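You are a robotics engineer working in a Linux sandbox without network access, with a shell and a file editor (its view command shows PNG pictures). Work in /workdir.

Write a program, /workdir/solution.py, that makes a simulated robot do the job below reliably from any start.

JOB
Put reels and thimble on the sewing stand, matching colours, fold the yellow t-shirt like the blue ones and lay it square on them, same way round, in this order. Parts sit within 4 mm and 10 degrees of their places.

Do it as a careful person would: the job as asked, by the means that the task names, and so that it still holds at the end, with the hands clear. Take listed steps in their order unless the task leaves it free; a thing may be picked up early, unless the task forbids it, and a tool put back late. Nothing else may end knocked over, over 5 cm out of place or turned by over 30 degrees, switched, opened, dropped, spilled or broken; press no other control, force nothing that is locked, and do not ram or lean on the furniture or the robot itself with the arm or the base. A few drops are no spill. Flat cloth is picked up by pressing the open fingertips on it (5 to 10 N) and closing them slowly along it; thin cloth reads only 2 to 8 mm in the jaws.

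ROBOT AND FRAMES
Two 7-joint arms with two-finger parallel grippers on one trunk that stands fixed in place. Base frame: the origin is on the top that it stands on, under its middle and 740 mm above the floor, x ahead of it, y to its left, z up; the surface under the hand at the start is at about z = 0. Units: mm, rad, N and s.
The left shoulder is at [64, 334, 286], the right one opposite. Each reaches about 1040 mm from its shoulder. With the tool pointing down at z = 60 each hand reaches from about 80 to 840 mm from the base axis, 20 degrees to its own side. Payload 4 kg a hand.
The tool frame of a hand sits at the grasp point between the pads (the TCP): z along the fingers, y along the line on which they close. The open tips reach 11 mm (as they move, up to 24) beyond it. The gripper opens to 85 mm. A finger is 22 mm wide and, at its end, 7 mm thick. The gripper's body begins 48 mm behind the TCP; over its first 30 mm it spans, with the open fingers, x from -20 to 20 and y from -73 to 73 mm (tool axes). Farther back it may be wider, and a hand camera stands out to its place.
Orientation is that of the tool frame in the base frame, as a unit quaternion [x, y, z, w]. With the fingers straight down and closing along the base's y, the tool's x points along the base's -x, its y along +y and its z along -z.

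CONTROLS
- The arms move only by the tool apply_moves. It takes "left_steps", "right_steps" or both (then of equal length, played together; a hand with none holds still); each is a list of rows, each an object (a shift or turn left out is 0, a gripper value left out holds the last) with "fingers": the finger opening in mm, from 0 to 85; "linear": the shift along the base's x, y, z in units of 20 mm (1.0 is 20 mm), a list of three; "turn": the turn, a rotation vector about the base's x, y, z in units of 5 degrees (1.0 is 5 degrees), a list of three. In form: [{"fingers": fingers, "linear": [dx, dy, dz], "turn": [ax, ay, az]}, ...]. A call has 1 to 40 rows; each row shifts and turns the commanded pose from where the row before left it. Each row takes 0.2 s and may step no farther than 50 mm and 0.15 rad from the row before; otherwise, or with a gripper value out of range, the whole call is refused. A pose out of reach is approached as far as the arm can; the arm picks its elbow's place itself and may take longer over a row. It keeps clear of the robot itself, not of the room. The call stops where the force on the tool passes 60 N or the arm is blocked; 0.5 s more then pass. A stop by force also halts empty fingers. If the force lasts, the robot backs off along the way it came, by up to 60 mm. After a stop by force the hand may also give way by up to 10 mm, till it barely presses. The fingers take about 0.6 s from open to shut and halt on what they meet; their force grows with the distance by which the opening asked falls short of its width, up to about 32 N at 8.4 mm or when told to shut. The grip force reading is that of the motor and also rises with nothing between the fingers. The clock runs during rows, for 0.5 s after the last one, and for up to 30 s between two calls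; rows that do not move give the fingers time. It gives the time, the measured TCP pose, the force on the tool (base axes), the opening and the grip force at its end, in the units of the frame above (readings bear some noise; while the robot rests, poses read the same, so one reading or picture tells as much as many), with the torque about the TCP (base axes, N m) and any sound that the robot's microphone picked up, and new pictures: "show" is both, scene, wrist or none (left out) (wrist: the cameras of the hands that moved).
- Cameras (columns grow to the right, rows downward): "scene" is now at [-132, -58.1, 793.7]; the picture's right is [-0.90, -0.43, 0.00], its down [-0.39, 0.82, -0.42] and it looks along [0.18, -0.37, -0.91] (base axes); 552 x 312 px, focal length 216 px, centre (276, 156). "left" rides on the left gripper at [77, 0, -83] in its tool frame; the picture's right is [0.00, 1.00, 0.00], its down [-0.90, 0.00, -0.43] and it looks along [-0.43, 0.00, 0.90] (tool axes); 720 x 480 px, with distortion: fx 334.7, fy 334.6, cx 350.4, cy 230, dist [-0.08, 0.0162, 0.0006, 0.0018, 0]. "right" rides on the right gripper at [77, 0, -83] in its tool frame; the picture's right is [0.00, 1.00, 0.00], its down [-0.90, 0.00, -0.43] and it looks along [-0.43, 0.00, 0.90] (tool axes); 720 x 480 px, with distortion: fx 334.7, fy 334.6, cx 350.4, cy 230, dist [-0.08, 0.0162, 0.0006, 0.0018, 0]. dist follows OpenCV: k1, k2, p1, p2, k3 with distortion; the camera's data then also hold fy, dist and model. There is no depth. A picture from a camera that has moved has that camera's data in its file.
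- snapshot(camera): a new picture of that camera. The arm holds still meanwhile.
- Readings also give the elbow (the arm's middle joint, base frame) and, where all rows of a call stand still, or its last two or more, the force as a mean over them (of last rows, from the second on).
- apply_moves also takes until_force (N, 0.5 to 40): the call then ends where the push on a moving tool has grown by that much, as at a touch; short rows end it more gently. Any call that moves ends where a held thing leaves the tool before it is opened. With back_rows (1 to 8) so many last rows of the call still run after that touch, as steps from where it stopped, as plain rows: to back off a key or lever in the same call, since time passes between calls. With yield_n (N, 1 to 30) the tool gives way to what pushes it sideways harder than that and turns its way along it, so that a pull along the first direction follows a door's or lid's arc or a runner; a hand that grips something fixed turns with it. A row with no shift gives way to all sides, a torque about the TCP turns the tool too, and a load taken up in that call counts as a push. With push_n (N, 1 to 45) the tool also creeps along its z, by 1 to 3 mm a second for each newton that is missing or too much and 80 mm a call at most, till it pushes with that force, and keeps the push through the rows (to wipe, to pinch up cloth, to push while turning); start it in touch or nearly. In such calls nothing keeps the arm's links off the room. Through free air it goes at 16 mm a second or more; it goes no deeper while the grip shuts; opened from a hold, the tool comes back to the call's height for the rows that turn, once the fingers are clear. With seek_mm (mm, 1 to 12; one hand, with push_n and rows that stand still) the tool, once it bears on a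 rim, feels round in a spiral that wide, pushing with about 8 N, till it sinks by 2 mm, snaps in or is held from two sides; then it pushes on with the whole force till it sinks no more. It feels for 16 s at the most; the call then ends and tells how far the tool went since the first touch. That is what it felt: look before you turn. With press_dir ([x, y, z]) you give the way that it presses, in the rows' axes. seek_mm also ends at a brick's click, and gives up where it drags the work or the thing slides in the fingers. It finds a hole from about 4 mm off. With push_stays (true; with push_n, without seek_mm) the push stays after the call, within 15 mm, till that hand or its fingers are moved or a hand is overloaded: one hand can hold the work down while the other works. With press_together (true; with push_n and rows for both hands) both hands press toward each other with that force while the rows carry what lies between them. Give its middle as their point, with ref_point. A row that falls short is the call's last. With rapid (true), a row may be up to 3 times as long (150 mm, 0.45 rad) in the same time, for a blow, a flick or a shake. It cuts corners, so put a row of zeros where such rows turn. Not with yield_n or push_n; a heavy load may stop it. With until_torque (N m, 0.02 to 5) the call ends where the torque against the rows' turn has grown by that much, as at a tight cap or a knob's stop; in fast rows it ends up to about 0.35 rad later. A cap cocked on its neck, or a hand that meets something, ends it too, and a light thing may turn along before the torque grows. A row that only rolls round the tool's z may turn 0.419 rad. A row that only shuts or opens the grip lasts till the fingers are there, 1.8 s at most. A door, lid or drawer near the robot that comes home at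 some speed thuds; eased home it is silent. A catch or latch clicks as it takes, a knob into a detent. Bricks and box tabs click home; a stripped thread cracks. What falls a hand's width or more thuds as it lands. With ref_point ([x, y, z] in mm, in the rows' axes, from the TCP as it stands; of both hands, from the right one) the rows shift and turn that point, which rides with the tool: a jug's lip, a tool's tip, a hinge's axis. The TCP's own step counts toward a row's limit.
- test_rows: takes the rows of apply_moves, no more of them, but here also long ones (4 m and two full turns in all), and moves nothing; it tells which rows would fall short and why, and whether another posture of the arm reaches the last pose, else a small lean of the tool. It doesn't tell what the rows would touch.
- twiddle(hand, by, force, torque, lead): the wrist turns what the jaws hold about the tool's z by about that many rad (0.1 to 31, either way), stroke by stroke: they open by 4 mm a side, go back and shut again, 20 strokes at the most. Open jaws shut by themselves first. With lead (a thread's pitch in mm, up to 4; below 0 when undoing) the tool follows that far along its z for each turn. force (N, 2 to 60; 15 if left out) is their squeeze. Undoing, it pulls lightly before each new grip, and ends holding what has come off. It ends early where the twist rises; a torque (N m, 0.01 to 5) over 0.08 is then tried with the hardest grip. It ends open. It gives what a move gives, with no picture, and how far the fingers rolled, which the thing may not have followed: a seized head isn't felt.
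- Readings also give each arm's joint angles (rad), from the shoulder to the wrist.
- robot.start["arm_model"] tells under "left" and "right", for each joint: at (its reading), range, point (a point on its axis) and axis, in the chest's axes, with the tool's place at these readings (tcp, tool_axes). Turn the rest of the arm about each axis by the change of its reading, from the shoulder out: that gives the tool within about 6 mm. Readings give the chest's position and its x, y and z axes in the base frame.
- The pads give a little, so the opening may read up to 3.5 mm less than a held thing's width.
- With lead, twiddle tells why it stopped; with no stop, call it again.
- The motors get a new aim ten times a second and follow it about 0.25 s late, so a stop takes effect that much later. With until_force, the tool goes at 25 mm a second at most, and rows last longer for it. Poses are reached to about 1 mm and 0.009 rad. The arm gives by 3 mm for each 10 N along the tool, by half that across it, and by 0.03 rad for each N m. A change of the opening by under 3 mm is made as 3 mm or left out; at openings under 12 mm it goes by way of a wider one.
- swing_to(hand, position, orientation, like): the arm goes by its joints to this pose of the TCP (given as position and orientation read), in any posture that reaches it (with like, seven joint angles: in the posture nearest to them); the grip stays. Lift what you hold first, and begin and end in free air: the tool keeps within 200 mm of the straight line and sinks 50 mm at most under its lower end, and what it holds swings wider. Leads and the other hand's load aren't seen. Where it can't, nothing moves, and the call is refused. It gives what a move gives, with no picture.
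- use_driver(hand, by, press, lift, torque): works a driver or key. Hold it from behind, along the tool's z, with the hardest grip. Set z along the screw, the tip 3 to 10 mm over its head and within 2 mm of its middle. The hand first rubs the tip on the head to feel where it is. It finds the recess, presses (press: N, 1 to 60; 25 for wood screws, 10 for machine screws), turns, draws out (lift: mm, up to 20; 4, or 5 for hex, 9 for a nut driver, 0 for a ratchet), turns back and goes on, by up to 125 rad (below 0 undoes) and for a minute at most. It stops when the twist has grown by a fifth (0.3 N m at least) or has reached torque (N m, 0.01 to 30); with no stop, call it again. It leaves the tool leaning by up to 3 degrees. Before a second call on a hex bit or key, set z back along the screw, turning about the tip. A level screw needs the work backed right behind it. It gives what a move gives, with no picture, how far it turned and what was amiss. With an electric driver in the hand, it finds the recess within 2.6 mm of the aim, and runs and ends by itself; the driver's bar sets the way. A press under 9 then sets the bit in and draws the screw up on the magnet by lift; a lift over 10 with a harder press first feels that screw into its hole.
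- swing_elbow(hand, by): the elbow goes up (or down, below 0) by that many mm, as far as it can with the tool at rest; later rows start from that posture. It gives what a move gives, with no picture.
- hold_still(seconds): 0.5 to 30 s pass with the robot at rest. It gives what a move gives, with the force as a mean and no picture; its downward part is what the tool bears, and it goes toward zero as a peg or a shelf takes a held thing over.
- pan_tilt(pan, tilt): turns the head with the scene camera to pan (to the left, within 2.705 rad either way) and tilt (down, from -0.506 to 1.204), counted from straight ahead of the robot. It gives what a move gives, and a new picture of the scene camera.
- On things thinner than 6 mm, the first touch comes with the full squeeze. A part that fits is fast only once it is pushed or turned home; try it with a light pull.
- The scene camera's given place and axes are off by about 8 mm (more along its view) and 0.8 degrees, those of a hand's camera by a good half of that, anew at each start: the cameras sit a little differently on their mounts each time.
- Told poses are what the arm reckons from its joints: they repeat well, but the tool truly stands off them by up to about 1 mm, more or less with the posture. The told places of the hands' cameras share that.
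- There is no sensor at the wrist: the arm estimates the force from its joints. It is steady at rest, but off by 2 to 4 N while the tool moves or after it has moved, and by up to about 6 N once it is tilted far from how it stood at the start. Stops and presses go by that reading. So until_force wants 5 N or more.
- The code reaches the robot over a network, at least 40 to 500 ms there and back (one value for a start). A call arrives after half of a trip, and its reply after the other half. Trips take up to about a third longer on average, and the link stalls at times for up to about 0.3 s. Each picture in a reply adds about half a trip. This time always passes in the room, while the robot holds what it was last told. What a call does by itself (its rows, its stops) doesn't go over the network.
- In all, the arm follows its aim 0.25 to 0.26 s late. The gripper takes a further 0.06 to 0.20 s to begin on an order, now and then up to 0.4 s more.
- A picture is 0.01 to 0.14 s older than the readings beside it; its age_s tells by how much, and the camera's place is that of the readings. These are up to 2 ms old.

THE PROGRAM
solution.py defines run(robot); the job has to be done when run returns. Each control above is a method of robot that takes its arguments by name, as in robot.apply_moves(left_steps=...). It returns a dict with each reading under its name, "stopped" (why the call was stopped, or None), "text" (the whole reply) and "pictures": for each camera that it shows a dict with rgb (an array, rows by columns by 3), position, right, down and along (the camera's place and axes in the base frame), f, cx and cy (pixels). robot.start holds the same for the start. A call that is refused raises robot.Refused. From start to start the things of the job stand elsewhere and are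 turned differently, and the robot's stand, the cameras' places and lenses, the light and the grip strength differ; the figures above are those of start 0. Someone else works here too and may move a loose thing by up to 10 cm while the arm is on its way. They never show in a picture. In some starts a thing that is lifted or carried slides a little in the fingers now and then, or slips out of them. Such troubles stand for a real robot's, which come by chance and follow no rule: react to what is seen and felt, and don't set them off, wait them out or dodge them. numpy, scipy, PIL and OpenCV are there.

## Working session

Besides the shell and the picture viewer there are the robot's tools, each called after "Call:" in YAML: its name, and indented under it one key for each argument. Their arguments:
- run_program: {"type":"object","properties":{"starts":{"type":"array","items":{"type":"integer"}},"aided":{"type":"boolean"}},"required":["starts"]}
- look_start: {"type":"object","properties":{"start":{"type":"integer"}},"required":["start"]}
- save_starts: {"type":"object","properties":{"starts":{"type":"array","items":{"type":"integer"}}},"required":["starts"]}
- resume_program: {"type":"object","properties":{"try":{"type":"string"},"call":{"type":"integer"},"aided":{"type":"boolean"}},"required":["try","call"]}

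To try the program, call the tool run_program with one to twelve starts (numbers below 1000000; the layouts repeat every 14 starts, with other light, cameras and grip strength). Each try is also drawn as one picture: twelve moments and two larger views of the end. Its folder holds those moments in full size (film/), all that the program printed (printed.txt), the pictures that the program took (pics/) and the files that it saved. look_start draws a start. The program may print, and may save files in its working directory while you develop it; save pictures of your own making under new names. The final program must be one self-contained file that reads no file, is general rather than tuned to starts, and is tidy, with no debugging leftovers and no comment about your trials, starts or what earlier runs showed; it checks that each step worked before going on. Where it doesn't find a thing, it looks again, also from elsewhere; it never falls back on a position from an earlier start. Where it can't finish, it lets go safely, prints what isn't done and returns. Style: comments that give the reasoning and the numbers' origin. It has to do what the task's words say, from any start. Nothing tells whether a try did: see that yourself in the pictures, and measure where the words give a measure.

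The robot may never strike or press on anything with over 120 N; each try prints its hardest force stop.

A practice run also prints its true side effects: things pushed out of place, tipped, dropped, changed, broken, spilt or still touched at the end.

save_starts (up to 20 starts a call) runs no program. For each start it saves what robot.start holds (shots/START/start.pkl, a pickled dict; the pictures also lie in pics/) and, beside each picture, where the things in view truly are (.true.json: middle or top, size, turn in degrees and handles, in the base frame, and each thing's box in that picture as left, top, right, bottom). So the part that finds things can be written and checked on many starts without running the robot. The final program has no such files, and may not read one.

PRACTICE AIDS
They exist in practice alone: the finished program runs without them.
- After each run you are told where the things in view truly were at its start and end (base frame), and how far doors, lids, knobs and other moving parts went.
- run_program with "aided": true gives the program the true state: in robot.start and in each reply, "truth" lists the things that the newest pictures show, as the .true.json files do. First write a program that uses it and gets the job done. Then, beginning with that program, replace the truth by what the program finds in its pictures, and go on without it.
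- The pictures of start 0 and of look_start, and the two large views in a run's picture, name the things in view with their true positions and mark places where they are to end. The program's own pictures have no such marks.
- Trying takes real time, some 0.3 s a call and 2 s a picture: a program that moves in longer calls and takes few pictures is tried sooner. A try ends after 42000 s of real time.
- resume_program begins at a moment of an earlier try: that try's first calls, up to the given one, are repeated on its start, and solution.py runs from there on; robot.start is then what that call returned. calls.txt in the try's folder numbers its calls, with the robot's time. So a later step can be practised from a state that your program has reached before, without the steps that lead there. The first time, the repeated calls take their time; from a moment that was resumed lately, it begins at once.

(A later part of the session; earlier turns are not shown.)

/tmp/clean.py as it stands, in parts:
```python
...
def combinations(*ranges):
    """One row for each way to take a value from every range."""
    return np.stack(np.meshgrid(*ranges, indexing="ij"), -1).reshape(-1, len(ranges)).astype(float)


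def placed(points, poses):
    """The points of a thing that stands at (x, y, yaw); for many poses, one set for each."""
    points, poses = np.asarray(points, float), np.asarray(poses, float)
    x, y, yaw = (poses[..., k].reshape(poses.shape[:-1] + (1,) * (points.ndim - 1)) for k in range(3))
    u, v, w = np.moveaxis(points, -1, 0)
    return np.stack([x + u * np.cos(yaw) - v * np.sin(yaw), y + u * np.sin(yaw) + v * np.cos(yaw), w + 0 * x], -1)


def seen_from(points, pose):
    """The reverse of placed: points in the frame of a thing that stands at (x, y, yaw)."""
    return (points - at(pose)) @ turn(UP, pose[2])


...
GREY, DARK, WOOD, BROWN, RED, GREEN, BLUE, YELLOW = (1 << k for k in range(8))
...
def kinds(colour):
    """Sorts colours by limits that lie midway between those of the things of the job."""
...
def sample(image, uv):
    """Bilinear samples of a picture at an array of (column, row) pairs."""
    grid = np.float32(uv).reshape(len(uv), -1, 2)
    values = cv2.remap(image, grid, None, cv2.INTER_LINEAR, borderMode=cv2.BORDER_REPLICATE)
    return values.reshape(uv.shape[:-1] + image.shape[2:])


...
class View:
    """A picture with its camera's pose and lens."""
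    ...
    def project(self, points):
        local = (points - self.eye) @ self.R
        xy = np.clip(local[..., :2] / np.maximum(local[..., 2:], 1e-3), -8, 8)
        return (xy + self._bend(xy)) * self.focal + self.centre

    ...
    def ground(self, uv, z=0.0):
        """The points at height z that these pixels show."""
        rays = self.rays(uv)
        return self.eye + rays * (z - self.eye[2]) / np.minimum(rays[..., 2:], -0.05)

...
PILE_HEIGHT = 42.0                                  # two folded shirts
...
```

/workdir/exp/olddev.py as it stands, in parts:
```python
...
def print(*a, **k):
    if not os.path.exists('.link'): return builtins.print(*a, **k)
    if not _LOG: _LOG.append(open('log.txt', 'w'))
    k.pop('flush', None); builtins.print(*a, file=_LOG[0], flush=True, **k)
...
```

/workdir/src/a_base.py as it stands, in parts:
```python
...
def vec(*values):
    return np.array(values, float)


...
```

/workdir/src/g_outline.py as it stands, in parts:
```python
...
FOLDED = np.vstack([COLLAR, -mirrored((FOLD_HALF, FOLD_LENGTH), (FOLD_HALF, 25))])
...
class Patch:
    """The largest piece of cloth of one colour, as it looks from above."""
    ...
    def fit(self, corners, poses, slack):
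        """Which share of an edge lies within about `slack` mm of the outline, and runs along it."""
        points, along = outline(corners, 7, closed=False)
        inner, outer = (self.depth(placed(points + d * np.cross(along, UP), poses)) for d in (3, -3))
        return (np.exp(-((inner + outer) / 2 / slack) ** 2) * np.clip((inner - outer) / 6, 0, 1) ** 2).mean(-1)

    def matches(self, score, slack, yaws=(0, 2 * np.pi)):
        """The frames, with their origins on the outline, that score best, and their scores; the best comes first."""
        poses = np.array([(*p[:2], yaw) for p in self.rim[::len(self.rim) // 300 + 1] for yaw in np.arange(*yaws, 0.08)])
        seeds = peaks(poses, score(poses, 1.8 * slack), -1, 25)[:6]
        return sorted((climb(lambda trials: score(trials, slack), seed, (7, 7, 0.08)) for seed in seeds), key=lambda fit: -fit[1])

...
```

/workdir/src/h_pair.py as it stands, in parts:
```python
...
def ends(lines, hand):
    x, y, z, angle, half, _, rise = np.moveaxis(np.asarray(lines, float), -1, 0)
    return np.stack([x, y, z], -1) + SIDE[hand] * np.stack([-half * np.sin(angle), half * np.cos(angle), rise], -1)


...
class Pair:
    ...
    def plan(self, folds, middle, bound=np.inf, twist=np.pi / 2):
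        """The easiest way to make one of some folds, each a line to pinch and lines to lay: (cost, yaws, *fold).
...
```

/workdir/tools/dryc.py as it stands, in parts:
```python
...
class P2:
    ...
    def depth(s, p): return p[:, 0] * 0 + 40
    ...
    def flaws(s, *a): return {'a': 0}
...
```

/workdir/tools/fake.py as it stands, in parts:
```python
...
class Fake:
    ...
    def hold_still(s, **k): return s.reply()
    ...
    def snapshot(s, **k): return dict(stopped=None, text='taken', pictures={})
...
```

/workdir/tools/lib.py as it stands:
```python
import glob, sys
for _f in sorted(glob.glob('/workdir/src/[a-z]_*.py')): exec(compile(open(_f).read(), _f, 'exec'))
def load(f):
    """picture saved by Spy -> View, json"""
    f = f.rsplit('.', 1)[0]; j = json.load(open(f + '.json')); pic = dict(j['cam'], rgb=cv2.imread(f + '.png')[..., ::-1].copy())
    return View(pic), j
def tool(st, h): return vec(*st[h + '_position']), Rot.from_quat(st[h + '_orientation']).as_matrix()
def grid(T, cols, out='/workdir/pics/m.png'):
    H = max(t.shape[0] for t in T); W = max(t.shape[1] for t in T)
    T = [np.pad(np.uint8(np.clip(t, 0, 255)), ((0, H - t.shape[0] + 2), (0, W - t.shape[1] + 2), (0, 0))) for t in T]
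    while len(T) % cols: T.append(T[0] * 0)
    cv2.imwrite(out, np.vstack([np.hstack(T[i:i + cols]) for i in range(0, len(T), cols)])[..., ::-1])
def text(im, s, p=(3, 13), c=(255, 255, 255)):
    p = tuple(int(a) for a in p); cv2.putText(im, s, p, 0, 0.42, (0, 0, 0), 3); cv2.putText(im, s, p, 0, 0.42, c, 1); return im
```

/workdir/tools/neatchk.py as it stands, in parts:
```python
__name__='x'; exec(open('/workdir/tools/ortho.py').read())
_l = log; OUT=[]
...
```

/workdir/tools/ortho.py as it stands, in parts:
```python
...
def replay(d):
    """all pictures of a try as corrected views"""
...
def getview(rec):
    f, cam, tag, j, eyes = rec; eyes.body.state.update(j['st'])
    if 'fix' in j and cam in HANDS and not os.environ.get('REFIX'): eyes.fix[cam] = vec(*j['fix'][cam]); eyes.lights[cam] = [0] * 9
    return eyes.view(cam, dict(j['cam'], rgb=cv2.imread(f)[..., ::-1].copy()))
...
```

View /workdir/pics/m.png

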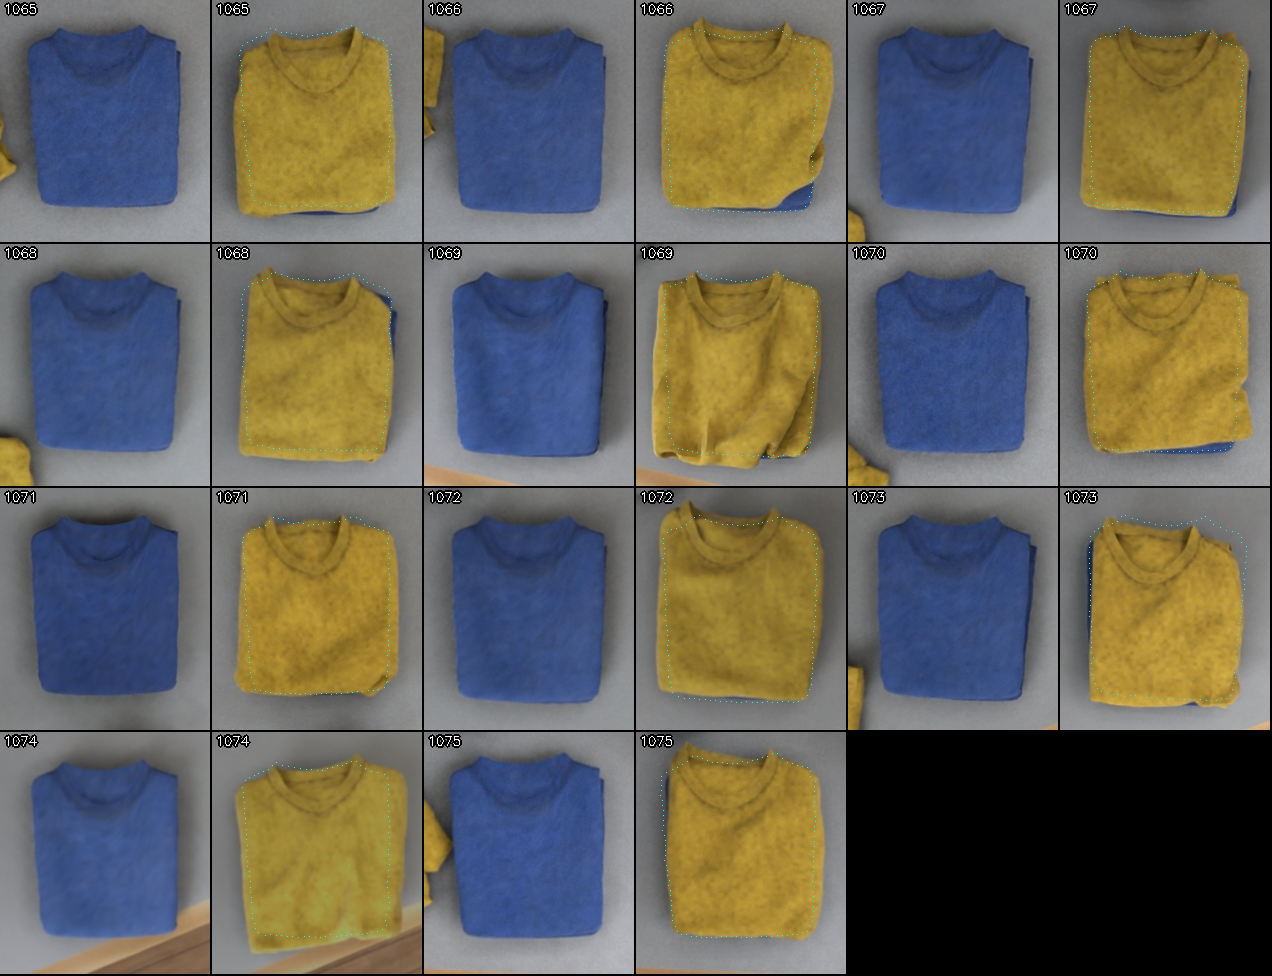

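View /workdir/runs/031_start1064/film.png

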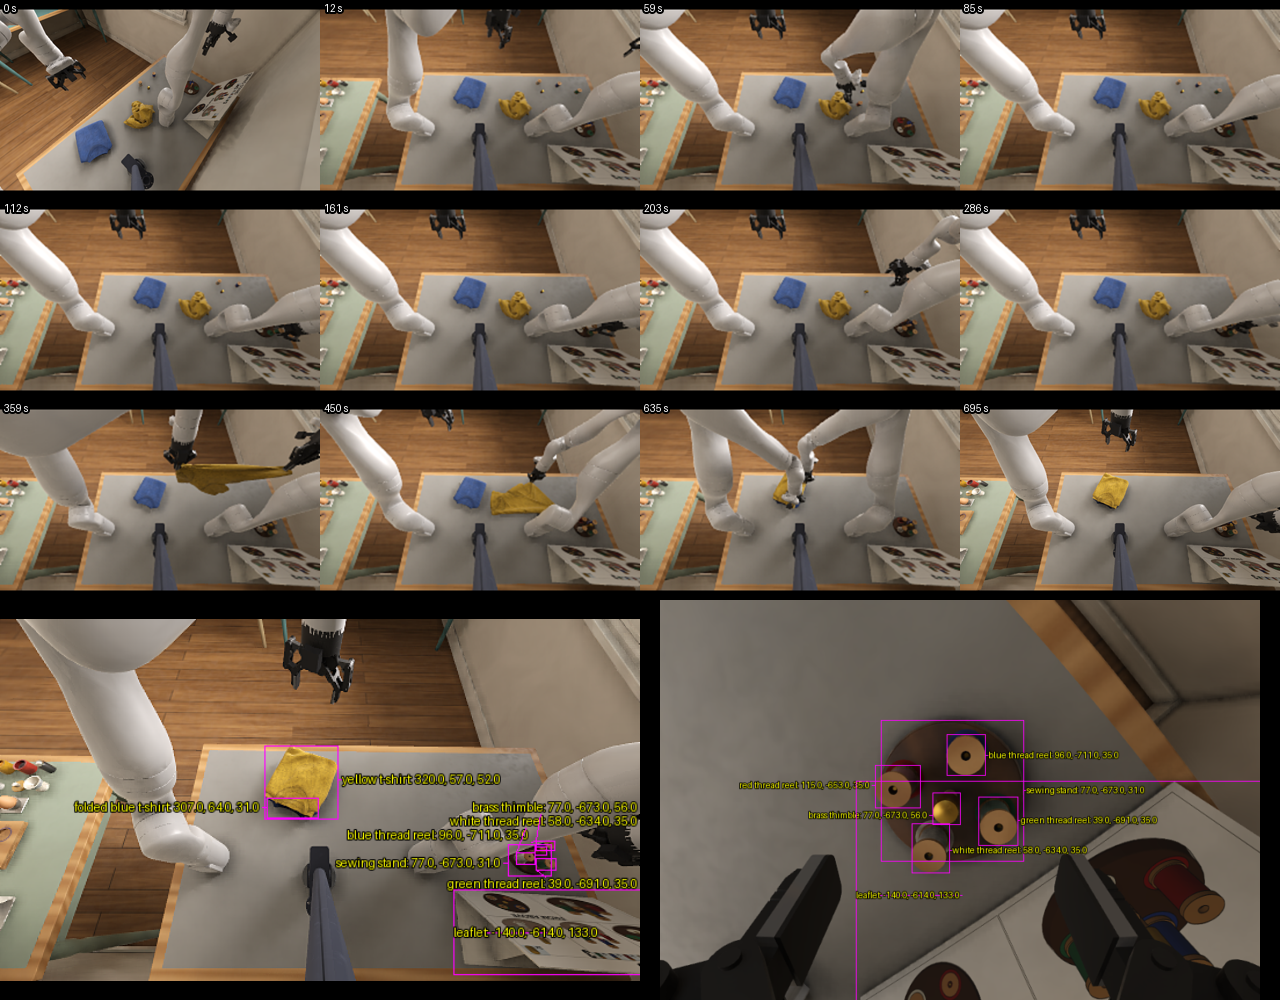

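```bash
cd /workdir; ls runs/031_start1069/pics | grep png | tail -22 | tr '\n' ' '; echo; ls runs/031_start1064/pics | grep png | tail -12 | tr '\n' ' '; echo;  ls runs/031_start1074/pics | grep png | tail -16 | tr '\n' ' '
```

```text
464_left.png 464_right.png 478_left.png 478_right.png 479_left.png 479_right.png 488_left.png 488_right.png 498_left.png 498_right.png 499_left.png 499_right.png 510_left.png 510_right.png 511_left.png 522_left.png 522_right.png 524_left.png 547_left.png 562_left.png 569_left.png 570_right.png 
209_right.png 221_left.png 221_right.png 237_left.png 237_right.png 240_right.png 250_left.png 250_right.png 251_left.png 269_left.png 286_left.png 287_right.png 
201_left.png 213_left.png 213_right.png 224_left.png 224_right.png 225_left.png 225_right.png 226_left.png 236_left.png 236_right.png 239_left.png 261_left.png 277_left.png 281_left.png 287_left.png 290_right.png 
```

```bash
cd /workdir; python3 - <<'E'
exec(open('/workdir/tools/lib.py').read())
T=[]
for s,n in ((1069,'522_left'),(1069,'547_left'),(1069,'562_left'),(1069,'569_left'),(1064,'269_left'),(1064,'286_left'),(1074,'277_left'),(1074,'287_left'),(1066,'335_left')):
    im=cv2.imread(f'runs/031_start{s}/pics/{n}.png')[...,::-1].astype(np.float32); im=np.uint8(np.clip(im*140/np.median(im),0,255))[20:350,150:570].copy(); T.append(text(im,f'{s} {n}'))
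grid(T,3)
E
```

```text
(no output)
```

View /workdir/pics/m.png

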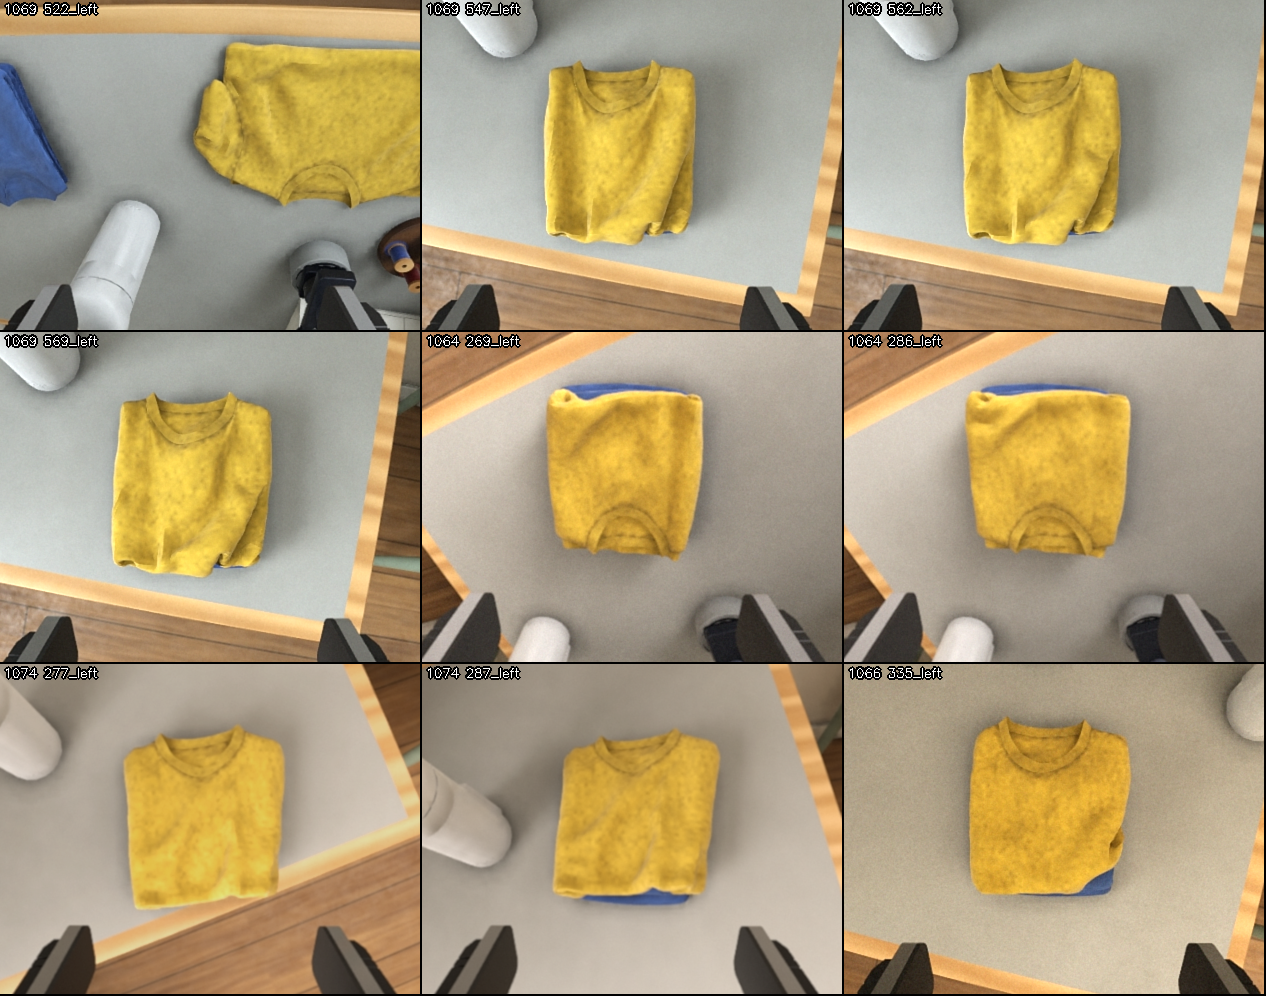

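```bash
cd /workdir; cat > tools/endset.py <<'E'
"""collects all views of a finished fold: (label, view, pile pose)"""
__name__='x'; exec(open('/workdir/tools/ortho.py').read())
log = lambda *a: None
S = []
for d in sorted(glob.glob('/workdir/runs/02[4-9]_start*') + glob.glob('/workdir/runs/030_start*')):
    if not glob.glob(d + '/v*_end.png'): continue
    for r in replay(d):
        if r[2] == 'end' and r[1] != 'scene' and 'pile' in r[3]:
            S.append((f"{d.split('/')[-1].replace('_start', ':')}#{r[3]['call']}", getview(r), vec(*r[3]['pile'])))
def ld(f): return View(dict(json.load(open(f[:-4] + '.json')), rgb=cv2.imread(f)[..., ::-1].copy()))
for s, b, e in ((1064,251,286),(1065,311,348),(1066,304,335),(1067,267,298),(1068,188,220),(1069,524,562),(1070,344,386),(1071,285,324),(1072,191,234),(1073,190,223),(1074,239,277),(1075,252,293)):
    g = lambda n: glob.glob(f'/workdir/runs/031_start{s}/pics/{n:03d}_*.png')
    v = ld(g(b)[0]); c = v.ground(np.argwhere(v.kinds[60:330, 170:550] == BLUE).mean(0)[::-1] + (170, 60), 38)
    B = Patch([v], c, BLUE, PILE_HEIGHT - 4); pose, sc = B.matches(lambda *t: B.fit(FOLDED, *t), 4)[0]
    for n in range(b + 1, e + 1):
        for f in g(n): S.append((f'031:{s}#{n}', ld(f), pose))
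pickle.dump([(l, v.__dict__, p) for l, v, p in S], open('/tmp/ends.pkl', 'wb')); print(len(S))
E
python3 tools/endset.py; cat src/a_base.py
```

```text
73
"""Puts four thread reels and a thimble on the sewing stand, then folds the yellow t-shirt onto the blue pile.

Things are found by fitting their known shapes to the colours and edges in pictures; with no depth
to go by, each is taken to rest on the top or on something of known height.  Every step is checked
by the fingers' opening or by a new picture, and one that failed is planned anew from what is seen.
Sizes of things are measured in pictures, those of the robot come from its data sheet.  Plans are
ranked by costs, in which 1 stands for a hand that has to lean by 1 rad from how it should be.
Units are mm, rad and N, in the robot's base frame.
"""

from collections import namedtuple
from contextlib import suppress
from copy import copy

import cv2
import numpy as np
from scipy import ndimage
from scipy.optimize import least_squares, linear_sum_assignment
from scipy.spatial import cKDTree
from scipy.spatial.transform import Rotation as Rot

HANDS = ("left", "right")
OTHER = {"left": "right", "right": "left"}
SIDE = {"left": 1, "right": -1}
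X, Y, UP = np.eye(3)


class Trouble(Exception):
    """A step did not work out; the caller looks again and starts it anew."""


# ---------------------------------------------------------------- geometry

def vec(*values):
    return np.array(values, float)


def norm(v):
    return np.linalg.norm(v, axis=-1)


def unit(v):
    v = np.asarray(v, float)
    return v / (norm(v)[..., None] + 1e-12)


def at(p, z=0.0):
    """The point over or under p at height z."""
    return vec(p[0], p[1], z)


def wrap(angle):
    return (angle + np.pi) % (2 * np.pi) - np.pi


def bearing(v):
    return np.arctan2(v[1], v[0])


def toward(angle):
    return vec(np.cos(angle), np.sin(angle), 0)


def pointing(yaw, pitch):
    return np.stack([np.cos(yaw) * np.cos(pitch), np.sin(yaw) * np.cos(pitch), np.sin(pitch)], -1)


def turn(axis, angle):
    return Rot.from_rotvec(unit(axis) * angle).as_matrix()


def turn_between(first, second):
    """Rotation vector, in base axes, that takes one orientation to another."""
    return Rot.from_matrix(second @ first.T).as_rotvec()


def tool_axes(fingers, camera):
    """Orientation with the fingers along one direction and the camera to the side of another."""
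    z = unit(fingers)
    x = unit(camera - z * (z @ camera))
    return np.stack([x, np.cross(z, x), z], 1)


def ring(radius, z=0.0, count=12):
    angles = np.arange(count) * 2 * np.pi / count
    return np.stack([radius * np.cos(angles), radius * np.sin(angles), np.full(count, z, float)], 1)


def combinations(*ranges):
    """One row for each way to take a value from every range."""
    return np.stack(np.meshgrid(*ranges, indexing="ij"), -1).reshape(-1, len(ranges)).astype(float)


def placed(points, poses):
    """The points of a thing that stands at (x, y, yaw); for many poses, one set for each."""
    points, poses = np.asarray(points, float), np.asarray(poses, float)
    x, y, yaw = (poses[..., k].reshape(poses.shape[:-1] + (1,) * (points.ndim - 1)) for k in range(3))
    u, v, w = np.moveaxis(points, -1, 0)
    return np.stack([x + u * np.cos(yaw) - v * np.sin(yaw), y + u * np.sin(yaw) + v * np.cos(yaw), w + 0 * x], -1)


def seen_from(points, pose):
    """The reverse of placed: points in the frame of a thing that stands at (x, y, yaw)."""
    return (points - at(pose)) @ turn(UP, pose[2])


def cheapest(options):
    return min(options, key=lambda option: option[0])


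def climb(score, start, spans, rounds=4):
    """The best of ever finer grids about `start`, and its score."""
    steps = combinations(*[(0, -0.5, 0.5, -1, 1) if span else (0,) for span in spans]) * spans
    for k in range(rounds):
        trials = start + steps * 0.45 ** k
        values = score(trials)
        start = trials[values.argmax()]
    return start, values.max()
```

```bash
cd /workdir; cat > tools/crease.py <<'E'
exec(open('/workdir/tools/lib.py').read())
log = lambda *a: None
S = pickle.load(open('/tmp/ends.pkl', 'rb')); R = []
for l, vd, pile in S:
    v = View.__new__(View); v.__dict__ = vd
    try: P = Patch([v], placed((0, -100, 0), pile), YELLOW, PILE_HEIGHT + 14)
    except Trouble: continue
    fl = P.flaws(pile, P); fl.pop('pile moved')
    rim = seen_from(P.rim, pile)[:, :2]; off = rim - rim.mean(0)
    edges = np.array([[np.median(rim[sign * off[:, k] > np.abs(off[:, 1 - k]), k]) for k in (0, 1)] for sign in (-1, 1)])
    face = (P.depths > 14) & (seen_from(P.plan.points, pile)[..., 1] < edges[1, 1] - 75)
    light = P.plan.colour[..., 2]
    inside = np.float32(P.depths > 4)
    bl = lambda s: cv2.GaussianBlur(light * inside, (0, 0), s / 2) / (cv2.GaussianBlur(inside, (0, 0), s / 2) + 1e-6)
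    d = bl(2.5) - bl(10)
    m1 = np.percentile(np.abs(d[face]), 95); m2 = d[face].std(); m3 = (d[face] < -0.06).sum() * 4
    cor = -P.depth(placed(combinations(edges[:, 0], [edges[0, 1]], [0]), pile)).min()
    pts = placed(np.dstack([*np.meshgrid(np.arange(-120, 121, 1.55), np.arange(35, -235, -1.55))] + [np.full((175, 156), 56)]), pile)
    im = np.uint8(np.clip(sample(v.rgb * (140 / np.median(v.rgb[np.abs(v.colour).max(2) < .1], 0)).astype(np.float32), v.project(pts)), 0, 255)).copy()
    text(im, l); text(im, f'{m1*1000:.0f} {m2*1000:.0f} {m3} c{cor:.0f} f{max(fl.values()):.1f}', (3, 171))
    R.append((m2, im, max(fl.values())))
R = [r for r in R if r[2] < 1.45]
R.sort(key=lambda r: -r[0]); print(len(R), np.int_([r[0] * 1000 for r in R])); grid([r[1] for r in R[:40]], 8)
E
python3 tools/crease.py
```

```text
68 [68 68 55 50 50 49 47 47 42 41 40 40 37 35 35 34 33 33 33 32 32 32 31 31 30 29 27 27 27 26 26 26 26 26 25 25 25 25 24 24 24 24 23 23 23 22 22 22 22 21 21 21 20
 20 20 20 19 19 19 19 18 18 18 18 18 18 16 16]
```

View /workdir/pics/m.png

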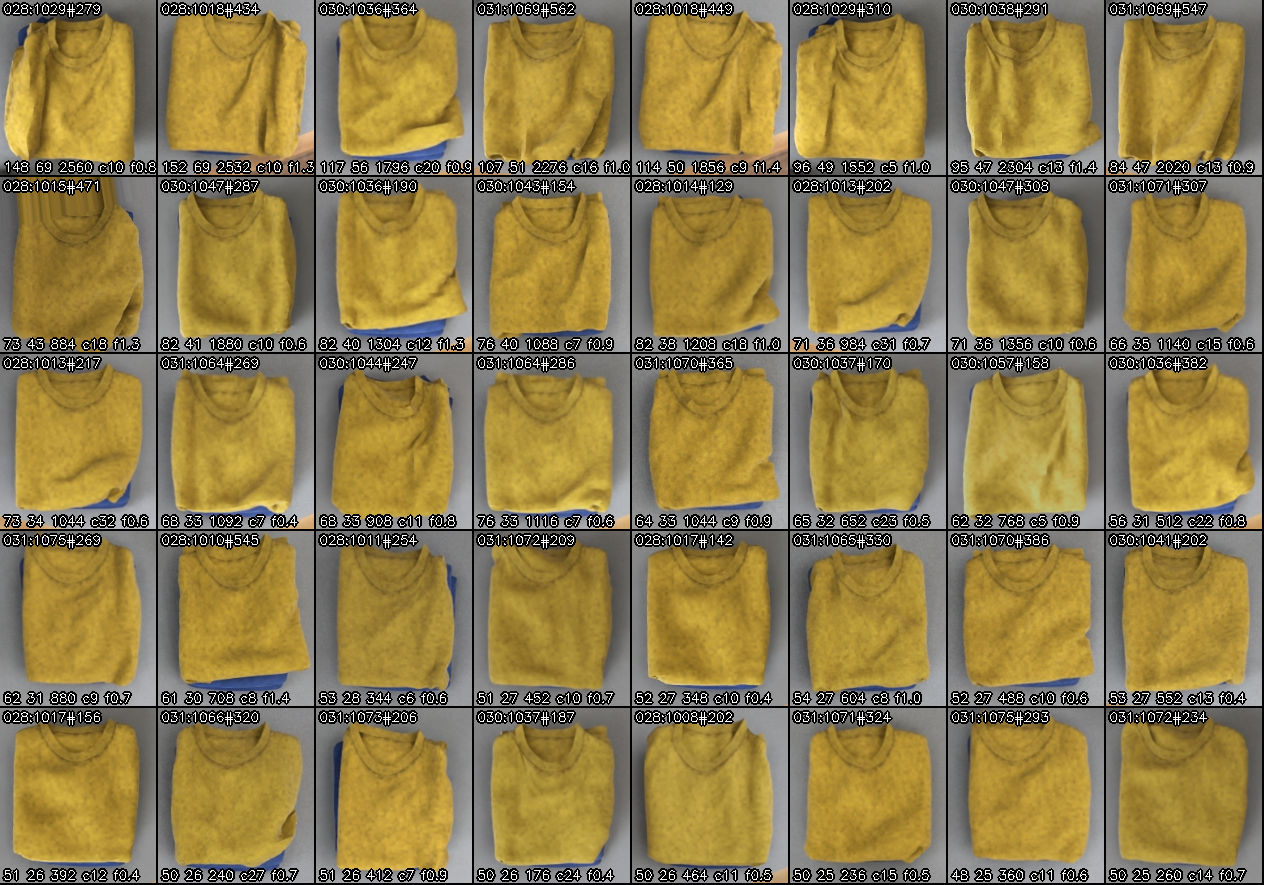

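```bash
cd /workdir; cat > solution.py <<'E'
def run(robot):
    def show(r, tag):
        print(tag, r.get('time_s'), [(t['name'], t['centre']) for t in r.get('truth', []) if 'thimble' in t['name']])
    print([l for l in robot.start['text'].split('\n') if not l.startswith(('left', 'chest'))]); show(robot.start, 'start')
    for k in range(8):
        show(robot.snapshot(camera='right'), 'r'); show(robot.snapshot(camera='scene'), 's')
        if k > 2: print(robot.hold_still(seconds=0.5)['text'].split('\n')[-1][:100])
E
```

```text
(no output)
```

Call:
resume_program:
  try: "031_start1066"
  call: 64
  aided: true

```text
start 1066: the program ran to its end; ended at 150 s after 21 calls; force stops 0; side effects: sew thimble is still touched; picture: runs/032_start1066/film.png
truly, at the start (base frame, mm): sewing stand middle [153.0, -624.0, 31.0], turned 89.0 degrees; green thread reel middle [257.0, -412.0, 19.0], turned -67.0 degrees; blue thread reel middle [310.0, -438.0, 19.0], turned -79.0 degrees; red thread reel middle [265.0, -666.0, 19.0], turned 176.0 degrees; white thread reel middle [407.0, -468.0, 19.0], turned -24.0 degrees; brass thimble middle [314.0, -604.0, 12.0], turned 59.0 degrees; yellow t-shirt middle [270.0, -225.0, 33.0], its own corners (two of the hem, then the upper outer ends) [[281.0, -291.0, 2.0], [293.0, -260.0, 1.0], [236.0, -159.0, 1.0], [314.0, -296.0, 1.0]], the middle of its top edge [246.0, -276.0, 30.0], 21% lying open; leaflet middle [-61.0, -624.0, 133.0], turned 98.0 degrees; folded blue t-shirt middle [282.0, 69.0, 31.0], turned 105.0 degrees; folded blue t-shirt middle [279.0, 71.0, 10.0], turned 102.0 degrees
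truly, at the end (base frame, mm): sewing stand middle [153.0, -624.0, 31.0], turned 89.0 degrees; blue thread reel middle [122.0, -654.0, 35.0], turned -147.0 degrees; red thread reel middle [182.0, -656.0, 35.0], turned 179.0 degrees; white thread reel middle [184.0, -594.0, 35.0], turned -92.0 degrees; brass thimble middle [314.0, -605.0, 96.0], turned 59.0 degrees; yellow t-shirt middle [270.0, -225.0, 33.0], its own corners (two of the hem, then the upper outer ends) [[281.0, -291.0, 2.0], [293.0, -260.0, 1.0], [236.0, -159.0, 1.0], [314.0, -296.0, 1.0]], the middle of its top edge [246.0, -276.0, 30.0], 21% lying open; leaflet middle [-61.0, -624.0, 133.0], turned 98.0 degrees; folded blue t-shirt middle [282.0, 69.0, 31.0], turned 105.0 degrees; folded blue t-shirt middle [279.0, 71.0, 10.0], turned 102.0 degrees
['time_s: 139.7', 'right_position: [313.6, -605.3, 110.3]', 'right_orientation: [0.924, -0.383, 0.001, -0.001]', 'right_ft_force: [-0.7, -1.7, -1.4]', 'right_ft_torque: [0.34, -0.23, -0.17]', 'right_grip_width: 19.2', 'right_grasp_force: 26.9', 'right_joint angles: [-0.852, 0.44, -0.024, 2.033, 0.012, 0.667, 0.033]', 'right_elbow: [173.9, -468.0, 667.0]', "right joints allow a turn about the tool's z of: [4.363, -4.189]", 'head pan, tilt: [0.002, 1.15]']
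start 139.7 [('brass thimble', [314.0, -605.0, 96.0])]
r None [('brass thimble', [314.0, -605.0, 96.0])]
s None [('brass thimble', [314.0, -605.0, 96.0])]
r None [('brass thimble', [314.0, -605.0, 96.0])]
s None [('brass thimble', [314.0, -605.0, 96.0])]
r None [('brass thimble', [314.0, -605.0, 96.0])]
s None [('brass thimble', [314.0, -605.0, 96.0])]
r None [('brass thimble', [314.0, -605.0, 96.0])]
s None [('brass thimble', [314.0, -605.0, 96.0])]
head pan, tilt: [0.002, 1.15]
r None [('brass thimble', [314.0, -605.0, 96.0])]
s None [('brass thimble', [314.0, -605.0, 96.0])]
head pan, tilt: [0.002, 1.15]
r None [('brass thimble', [314.0, -605.0, 96.0])]
s None [('brass thimble', [314.0, -605.0, 96.0])]
head pan, tilt: [0.002, 1.15]
r None [('brass thimble', [314.0, -605.0, 96.0])]
s None [('brass thimble', [314.0, -605.0, 96.0])]
head pan, tilt: [0.002, 1.15]
r None [('brass thimble', [314.0, -605.0, 96.0])]
s None [('brass thimble', [314.0, -605.0, 96.0])]
head pan, tilt: [0.002, 1.15]
```

Call:
resume_program:
  try: "031_start1066"
  call: 65
  aided: true

```text
start 1066: the program ran to its end; ended at 152 s after 21 calls; force stops 0; side effects: sew thimble is still touched; picture: runs/033_start1066/film.png
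truly, at the start (base frame, mm): sewing stand middle [153.0, -624.0, 31.0], turned 89.0 degrees; green thread reel middle [257.0, -412.0, 19.0], turned -67.0 degrees; blue thread reel middle [310.0, -438.0, 19.0], turned -79.0 degrees; red thread reel middle [265.0, -666.0, 19.0], turned 176.0 degrees; white thread reel middle [407.0, -468.0, 19.0], turned -24.0 degrees; brass thimble middle [314.0, -604.0, 12.0], turned 59.0 degrees; yellow t-shirt middle [270.0, -225.0, 33.0], its own corners (two of the hem, then the upper outer ends) [[281.0, -291.0, 2.0], [293.0, -260.0, 1.0], [236.0, -159.0, 1.0], [314.0, -296.0, 1.0]], the middle of its top edge [246.0, -276.0, 30.0], 21% lying open; leaflet middle [-61.0, -624.0, 133.0], turned 98.0 degrees; folded blue t-shirt middle [282.0, 69.0, 31.0], turned 105.0 degrees; folded blue t-shirt middle [279.0, 71.0, 10.0], turned 102.0 degrees
truly, at the end (base frame, mm): sewing stand middle [153.0, -624.0, 31.0], turned 89.0 degrees; green thread reel middle [123.0, -592.0, 35.0], turned -112.0 degrees; blue thread reel middle [122.0, -654.0, 35.0], turned -147.0 degrees; red thread reel middle [182.0, -656.0, 35.0], turned 179.0 degrees; white thread reel middle [184.0, -594.0, 35.0], turned -92.0 degrees; brass thimble middle [154.0, -623.0, 94.0], turned 37.0 degrees; yellow t-shirt middle [270.0, -225.0, 33.0], its own corners (two of the hem, then the upper outer ends) [[281.0, -291.0, 2.0], [293.0, -260.0, 1.0], [236.0, -159.0, 1.0], [314.0, -296.0, 1.0]], the middle of its top edge [246.0, -276.0, 30.0], 21% lying open; leaflet middle [-61.0, -624.0, 133.0], turned 98.0 degrees; folded blue t-shirt middle [282.0, 69.0, 31.0], turned 105.0 degrees; folded blue t-shirt middle [279.0, 71.0, 10.0], turned 102.0 degrees
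['time_s: 142.0', 'right_position: [154.2, -623.0, 108.6]', 'right_orientation: [0.833, -0.553, -0.002, 0.001]', 'right_ft_force: [1.2, -1.2, -1.1]', 'right_ft_torque: [-0.02, -0.1, -0.15]', 'right_grip_width: 19.2', 'right_grasp_force: 26.9', 'right_joint angles: [-1.168, 0.335, 0.115, 2.239, -0.063, 0.571, 0.155]', 'right_elbow: [109.9, -460.0, 683.0]', "right joints allow a turn about the tool's z of: [4.538, -4.363]", 'head pan, tilt: [0.002, 1.15]']
start 142.0 [('brass thimble', [154.0, -623.0, 94.0])]
r None [('brass thimble', [154.0, -623.0, 94.0])]
s None [('brass thimble', [154.0, -623.0, 94.0])]
r None [('brass thimble', [154.0, -623.0, 94.0])]
s None [('brass thimble', [154.0, -623.0, 94.0])]
r None [('brass thimble', [154.0, -623.0, 94.0])]
s None [('brass thimble', [154.0, -623.0, 94.0])]
r None [('brass thimble', [154.0, -623.0, 94.0])]
s None [('brass thimble', [154.0, -623.0, 94.0])]
head pan, tilt: [0.002, 1.15]
r None [('brass thimble', [154.0, -623.0, 94.0])]
s None [('brass thimble', [154.0, -623.0, 94.0])]
head pan, tilt: [0.002, 1.15]
r None [('brass thimble', [154.0, -623.0, 94.0])]
s None [('brass thimble', [154.0, -623.0, 94.0])]
head pan, tilt: [0.002, 1.15]
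r None [('brass thimble', [154.0, -623.0, 94.0])]
s None [('brass thimble', [154.0, -623.0, 94.0])]
head pan, tilt: [0.002, 1.15]
r None [('brass thimble', [154.0, -623.0, 94.0])]
s None [('brass thimble', [154.0, -623.0, 94.0])]
head pan, tilt: [0.002, 1.15]
```

```bash
cd /workdir; grep -nE "^#[0-9]+ (seat|pick|insert|set_down) .*(left the|thud|leav|lost)" runs/*/log.txt | sed 's/q\[[^]]*\]//; s/F\[[^]]*\]//' | cut -c1-230; echo; cat exp/r2.py; grep -c "insert" runs/*/log.txt | awk -F: '$2>0' | wc -l
```

```text
runs/013_start16/log.txt:360:#252 insert 2 t788 +15.5 r39 r:[143,-621,90] w8.8   stopped in row 2 (right hand): the held thing left the tool ['the right tool went since the first touch: [-1.3, 1.7, 3.8]']
runs/013_start38/log.txt:263:#137 seat 13 t626 +1.6 r2 l:[227,-180,111] w18.0   stopped in row 4 (left hand): the held thing left the tool ['stops so far: 1']
runs/013_start38/log.txt:587:#358 set_down 6 t1453 +2.3 r2 l:[181,-81,57] w12.8   stopped in row 6 (left hand): the held thing left the tool ['stops so far: 1']
runs/013_start7/log.txt:36:#26 seat 19 t72 +2.8 r3 l:[183,592,111] w18.2   stopped in row 11 (left hand): the held thing left the tool 
runs/013_start7/log.txt:70:#52 seat 25 t142 +2.0 r2 l:[109,643,112] w17.5   stopped in row 7 (left hand): the held thing left the tool ['heard: thud']
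runs/015_start23/log.txt:88:#64 pick 3 t149 +1.2 r1 r:[398,-801,112] w18.2   stopped in row 3 (right hand): the held thing left the tool 
runs/015_start30/log.txt:25:#15 pick 3 t39 +1.2 r2 r:[266,-666,111] w17.2   stopped in row 3 (right hand): the held thing left the tool 
runs/015_start6/log.txt:53:#39 pick 3 t88 +1.5 r2 r:[406,-802,110] w18.4   stopped in row 3 (right hand): the held thing left the tool 
runs/015_start6/log.txt:73:#54 set_down 12 t130 +2.1 r3 r:[194,-777,113] w28.0   stopped in row 7 (right hand): the held thing left the tool 
runs/015_start8/log.txt:70:#53 seat 10 t112 +1.7 r2 r:[176,-658,109] w18.4   stopped in row 6 (right hand): the held thing left the tool ['heard: thud']
runs/018_start6/log.txt:81:#63 pick 3 t135 +1.4 r2 r:[423,-656,109] w9.6   stopped in row 3 (right hand): the held thing left the tool 
runs/019_start0/log.txt:84:#65 seat 10 t145 +1.4 r2 r:[249,-525,111] w8.4   stopped in row 4 (right hand): the held thing left the tool 
runs/019_start6/log.txt:40:#28 seat 7 t69 +1.8 r2 r:[313,-693,109] w16.4   stopped in row 5 (right hand): the held thing left the tool 
runs/020_start26/log.txt:55:#40 pick 3 t94 +1.3 r1 r:[403,-805,111] w17.9   stopped in row 3 (right hand): the held thing left the tool 
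runs/020_start6/log.txt:26:#16 seat 7 t46 +2.0 r2 r:[270,-659,109] w18.0   stopped in row 7 (right hand): the held thing left the tool 
runs/021_start18/log.txt:38:#26 pick 3 t59 +1.3 r1 r:[429,-780,112] w18.3   stopped in row 3 (right hand): the held thing left the tool 
runs/021_start37/log.txt:28:#17 seat 7 t45 +2.2 r2 r:[152,-592,112] w18.0   stopped in row 7 (right hand): the held thing left the tool 
runs/021_start40/log.txt:55:#40 seat 6 t95 +1.8 r1 r:[263,-711,111] w18.2   stopped in row 5 (right hand): the held thing left the tool 
runs/021_start50/log.txt:81:#63 seat 10 t132 +2.1 r2 r:[165,-637,110] w9.6   stopped in row 7 (right hand): the held thing left the tool 
runs/022_start19/log.txt:81:#61 seat 10 t135 +3.3 r3 l:[232,-186,137] w19.2   stopped in row 8 (left hand): the held thing left the tool ['heard: thud']
runs/022_start25/log.txt:53:#39 pick 3 t90 +1.5 r2 r:[343,-648,112] w18.4   stopped in row 3 (right hand): the held thing left the tool 
runs/022_start37/log.txt:84:#65 seat 9 t140 +2.1 r3 r:[224,-560,111] w8.8   stopped in row 7 (right hand): the held thing left the tool 
runs/022_start38/log.txt:104:#81 seat 6 t231 +1.8 r2 l:[87,-146,110] w8.4   stopped in row 4 (left hand): the held thing left the tool 
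runs/022_start38/log.txt:132:#102 set_down 10 t303 +2.8 r4 l:[177,-81,93] w8.8   stopped in row 9 (left hand): the held thing left the tool 
runs/022_start50/log.txt:96:#72 seat 10 t174 +2.4 r3 r:[78,-671,109] w9.6   stopped in row 10 (right hand): the held thing left the tool 
runs/024_start38/log.txt:106:#75 pick 3 t259 +1.8 r2 l:[279,-191,111] w16.4   stopped in row 3 (left hand): the held thing left the tool 
runs/024_start4/log.txt:24:#14 pick 3 t38 +1.3 r2 r:[417,-446,111] w17.0   stopped in row 3 (right hand): the held thing left the tool 
runs/026_start47/log.txt:73:#56 seat 10 t113 +2.0 r2 l:[269,-249,123] w18.1   stopped in row 4 (left hand): the held thing left the tool 
runs/030_start1036/log.txt:46:#31 seat 7 t71 +1.2 r1 r:[203,-699,110] w18.7   stopped in row 4 (right hand): the held thing left the tool ['heard: thud']
runs/030_start1044/log.txt:86:#66 seat 10 t141 +2.1 r2 r:[148,-645,109] w9.5   stopped in row 8 (right hand): the held thing left the tool 
runs/030_start1044/log.txt:132:#100 pick 3 t218 +1.4 r2 r:[231,-704,113] w9.5   stopped in row 3 (right hand): the held thing left the tool 


def true(name):
    t = SPY.truth['brass thimble' if name == 'thimble' else 'sewing stand' if name == 'stand' else name + ' thread reel']; return vec(*t['centre']), t
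def run(robot):
    global EYES
    sc = Scene(Spy(robot)); b = sc.body; EYES = sc.eyes
    n = int(os.getcwd().split('start')[-1]) // 14
    sw = Sewing(sc, sc.explore()); pick = sw.pick; search = sw.search; drops = {0: [], 1: ['thimble'], 2: ['red'], 3: ['thimble']}[min(n, 3)]
    def pick2(part, take):
        held = pick(part, take); h = sw.hand
        if part.name in drops:
            drops.remove(part.name)
            if n == 2: b.travel(h, Key(at(sw.stand.middle + (25, 25, 0), 105), b.axes(h)))
            b.move({h: Key(b.position(h), turn(take.R[:, 1], -0.3) @ b.axes(h))}); b.grip([h], 60); raise Trouble('test drop')
        return held
    flips = [1] * (n == 3)
    def search2(name, variant):
        p = search(name, variant); c, t = true(name); log('   FOUND', name, c, p.centre - c, p.axis, t['yaw'], t['tilt'])
        if flips and name == 'thimble' and p.axis[2] < .5 and abs(p.axis[2]) < .5: flips.pop(); p = p._replace(axis=-p.axis)
        return p
    sw.pick = pick2; sw.search = search2
    LIMIT[0] = 600
    try: left = sw.run()
    except TimeUp: left = 'TIMEUP'
    c, t = true('stand')
    ang = {'green': 45, 'blue': 135, 'red': 225, 'white': 315}
    print('t', round(SPY.t), round(time.time() - T0), 'left', left, [(round(norm(at(true(k)[0] - c) - (43 * toward(np.radians(t['yaw'] + ang[k])) if k in ang else 0))), round(true(k)[0][2]), true(k)[1]['tilt']) for k in (*THREADS, 'thimble')])
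162
```

```bash
cd /workdir; cp old/solution_031.py solution.py; python3 - <<'E'
exec(open('/workdir/tools/lib.py').read())
def ld(f): return View(dict(json.load(open(f[:-4] + '.json')), rgb=cv2.imread(f)[..., ::-1].copy()))
T=[]
for s,ns in ((1074,(277,281,287)),(1069,(562,569)),(1071,range(324,340))):
  for n in ns:
    for f in glob.glob(f'runs/031_start{s}/pics/{n}_*.png'):
        v=ld(f); k=np.argwhere(v.kinds[60:330,170:550]==YELLOW)
        if len(k)<9000: continue
        c=v.ground(k.mean(0)[::-1]+(170,60),56); P=Patch([v],c,YELLOW,56); pose,sc=P.matches(lambda *t:P.fit(FOLDED,*t),14)[0]
        r=cv2.minAreaRect(np.float32(P.rim[:,:2])); print(s,n,c,v.eye-c,np.round(r[1]),P.area)
        im=cv2.imread(f)[...,::-1].astype(np.float32); T.append(text(np.uint8(np.clip(im*140/np.median(im),0,255))[20:350,150:570].copy(),f'{s} {n}'))
grid(T,3)
E
```

```text
1074 277 [264.6 528.1  56. ] [ 66.1 -32.3 423.3] [202. 227.] 40512.0
1074 281 [102.5 598.8  56. ] [159.5  32.9 392.4] [205. 225.] 40280.0
1074 287 [100.3 576.3  56. ] [160.1  26.6 396.1] [203. 225.] 39984.0
1069 562 [223.9 528.5  56. ] [ 70.6  15.2 423.3] [234. 199.] 41508.0
1069 569 [218.6 573.5  56. ] [ 71.7  23.7 423.7] [237. 198.] 41532.0
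1071 324 [ 261.9 -227.8   56. ] [-68.4  -8.4 420.8] [214. 193.] 37540.0
1071 332 [229.4 -69.9  56. ] [  0.3  69.7 422.7] [218. 197.] 39072.0
```

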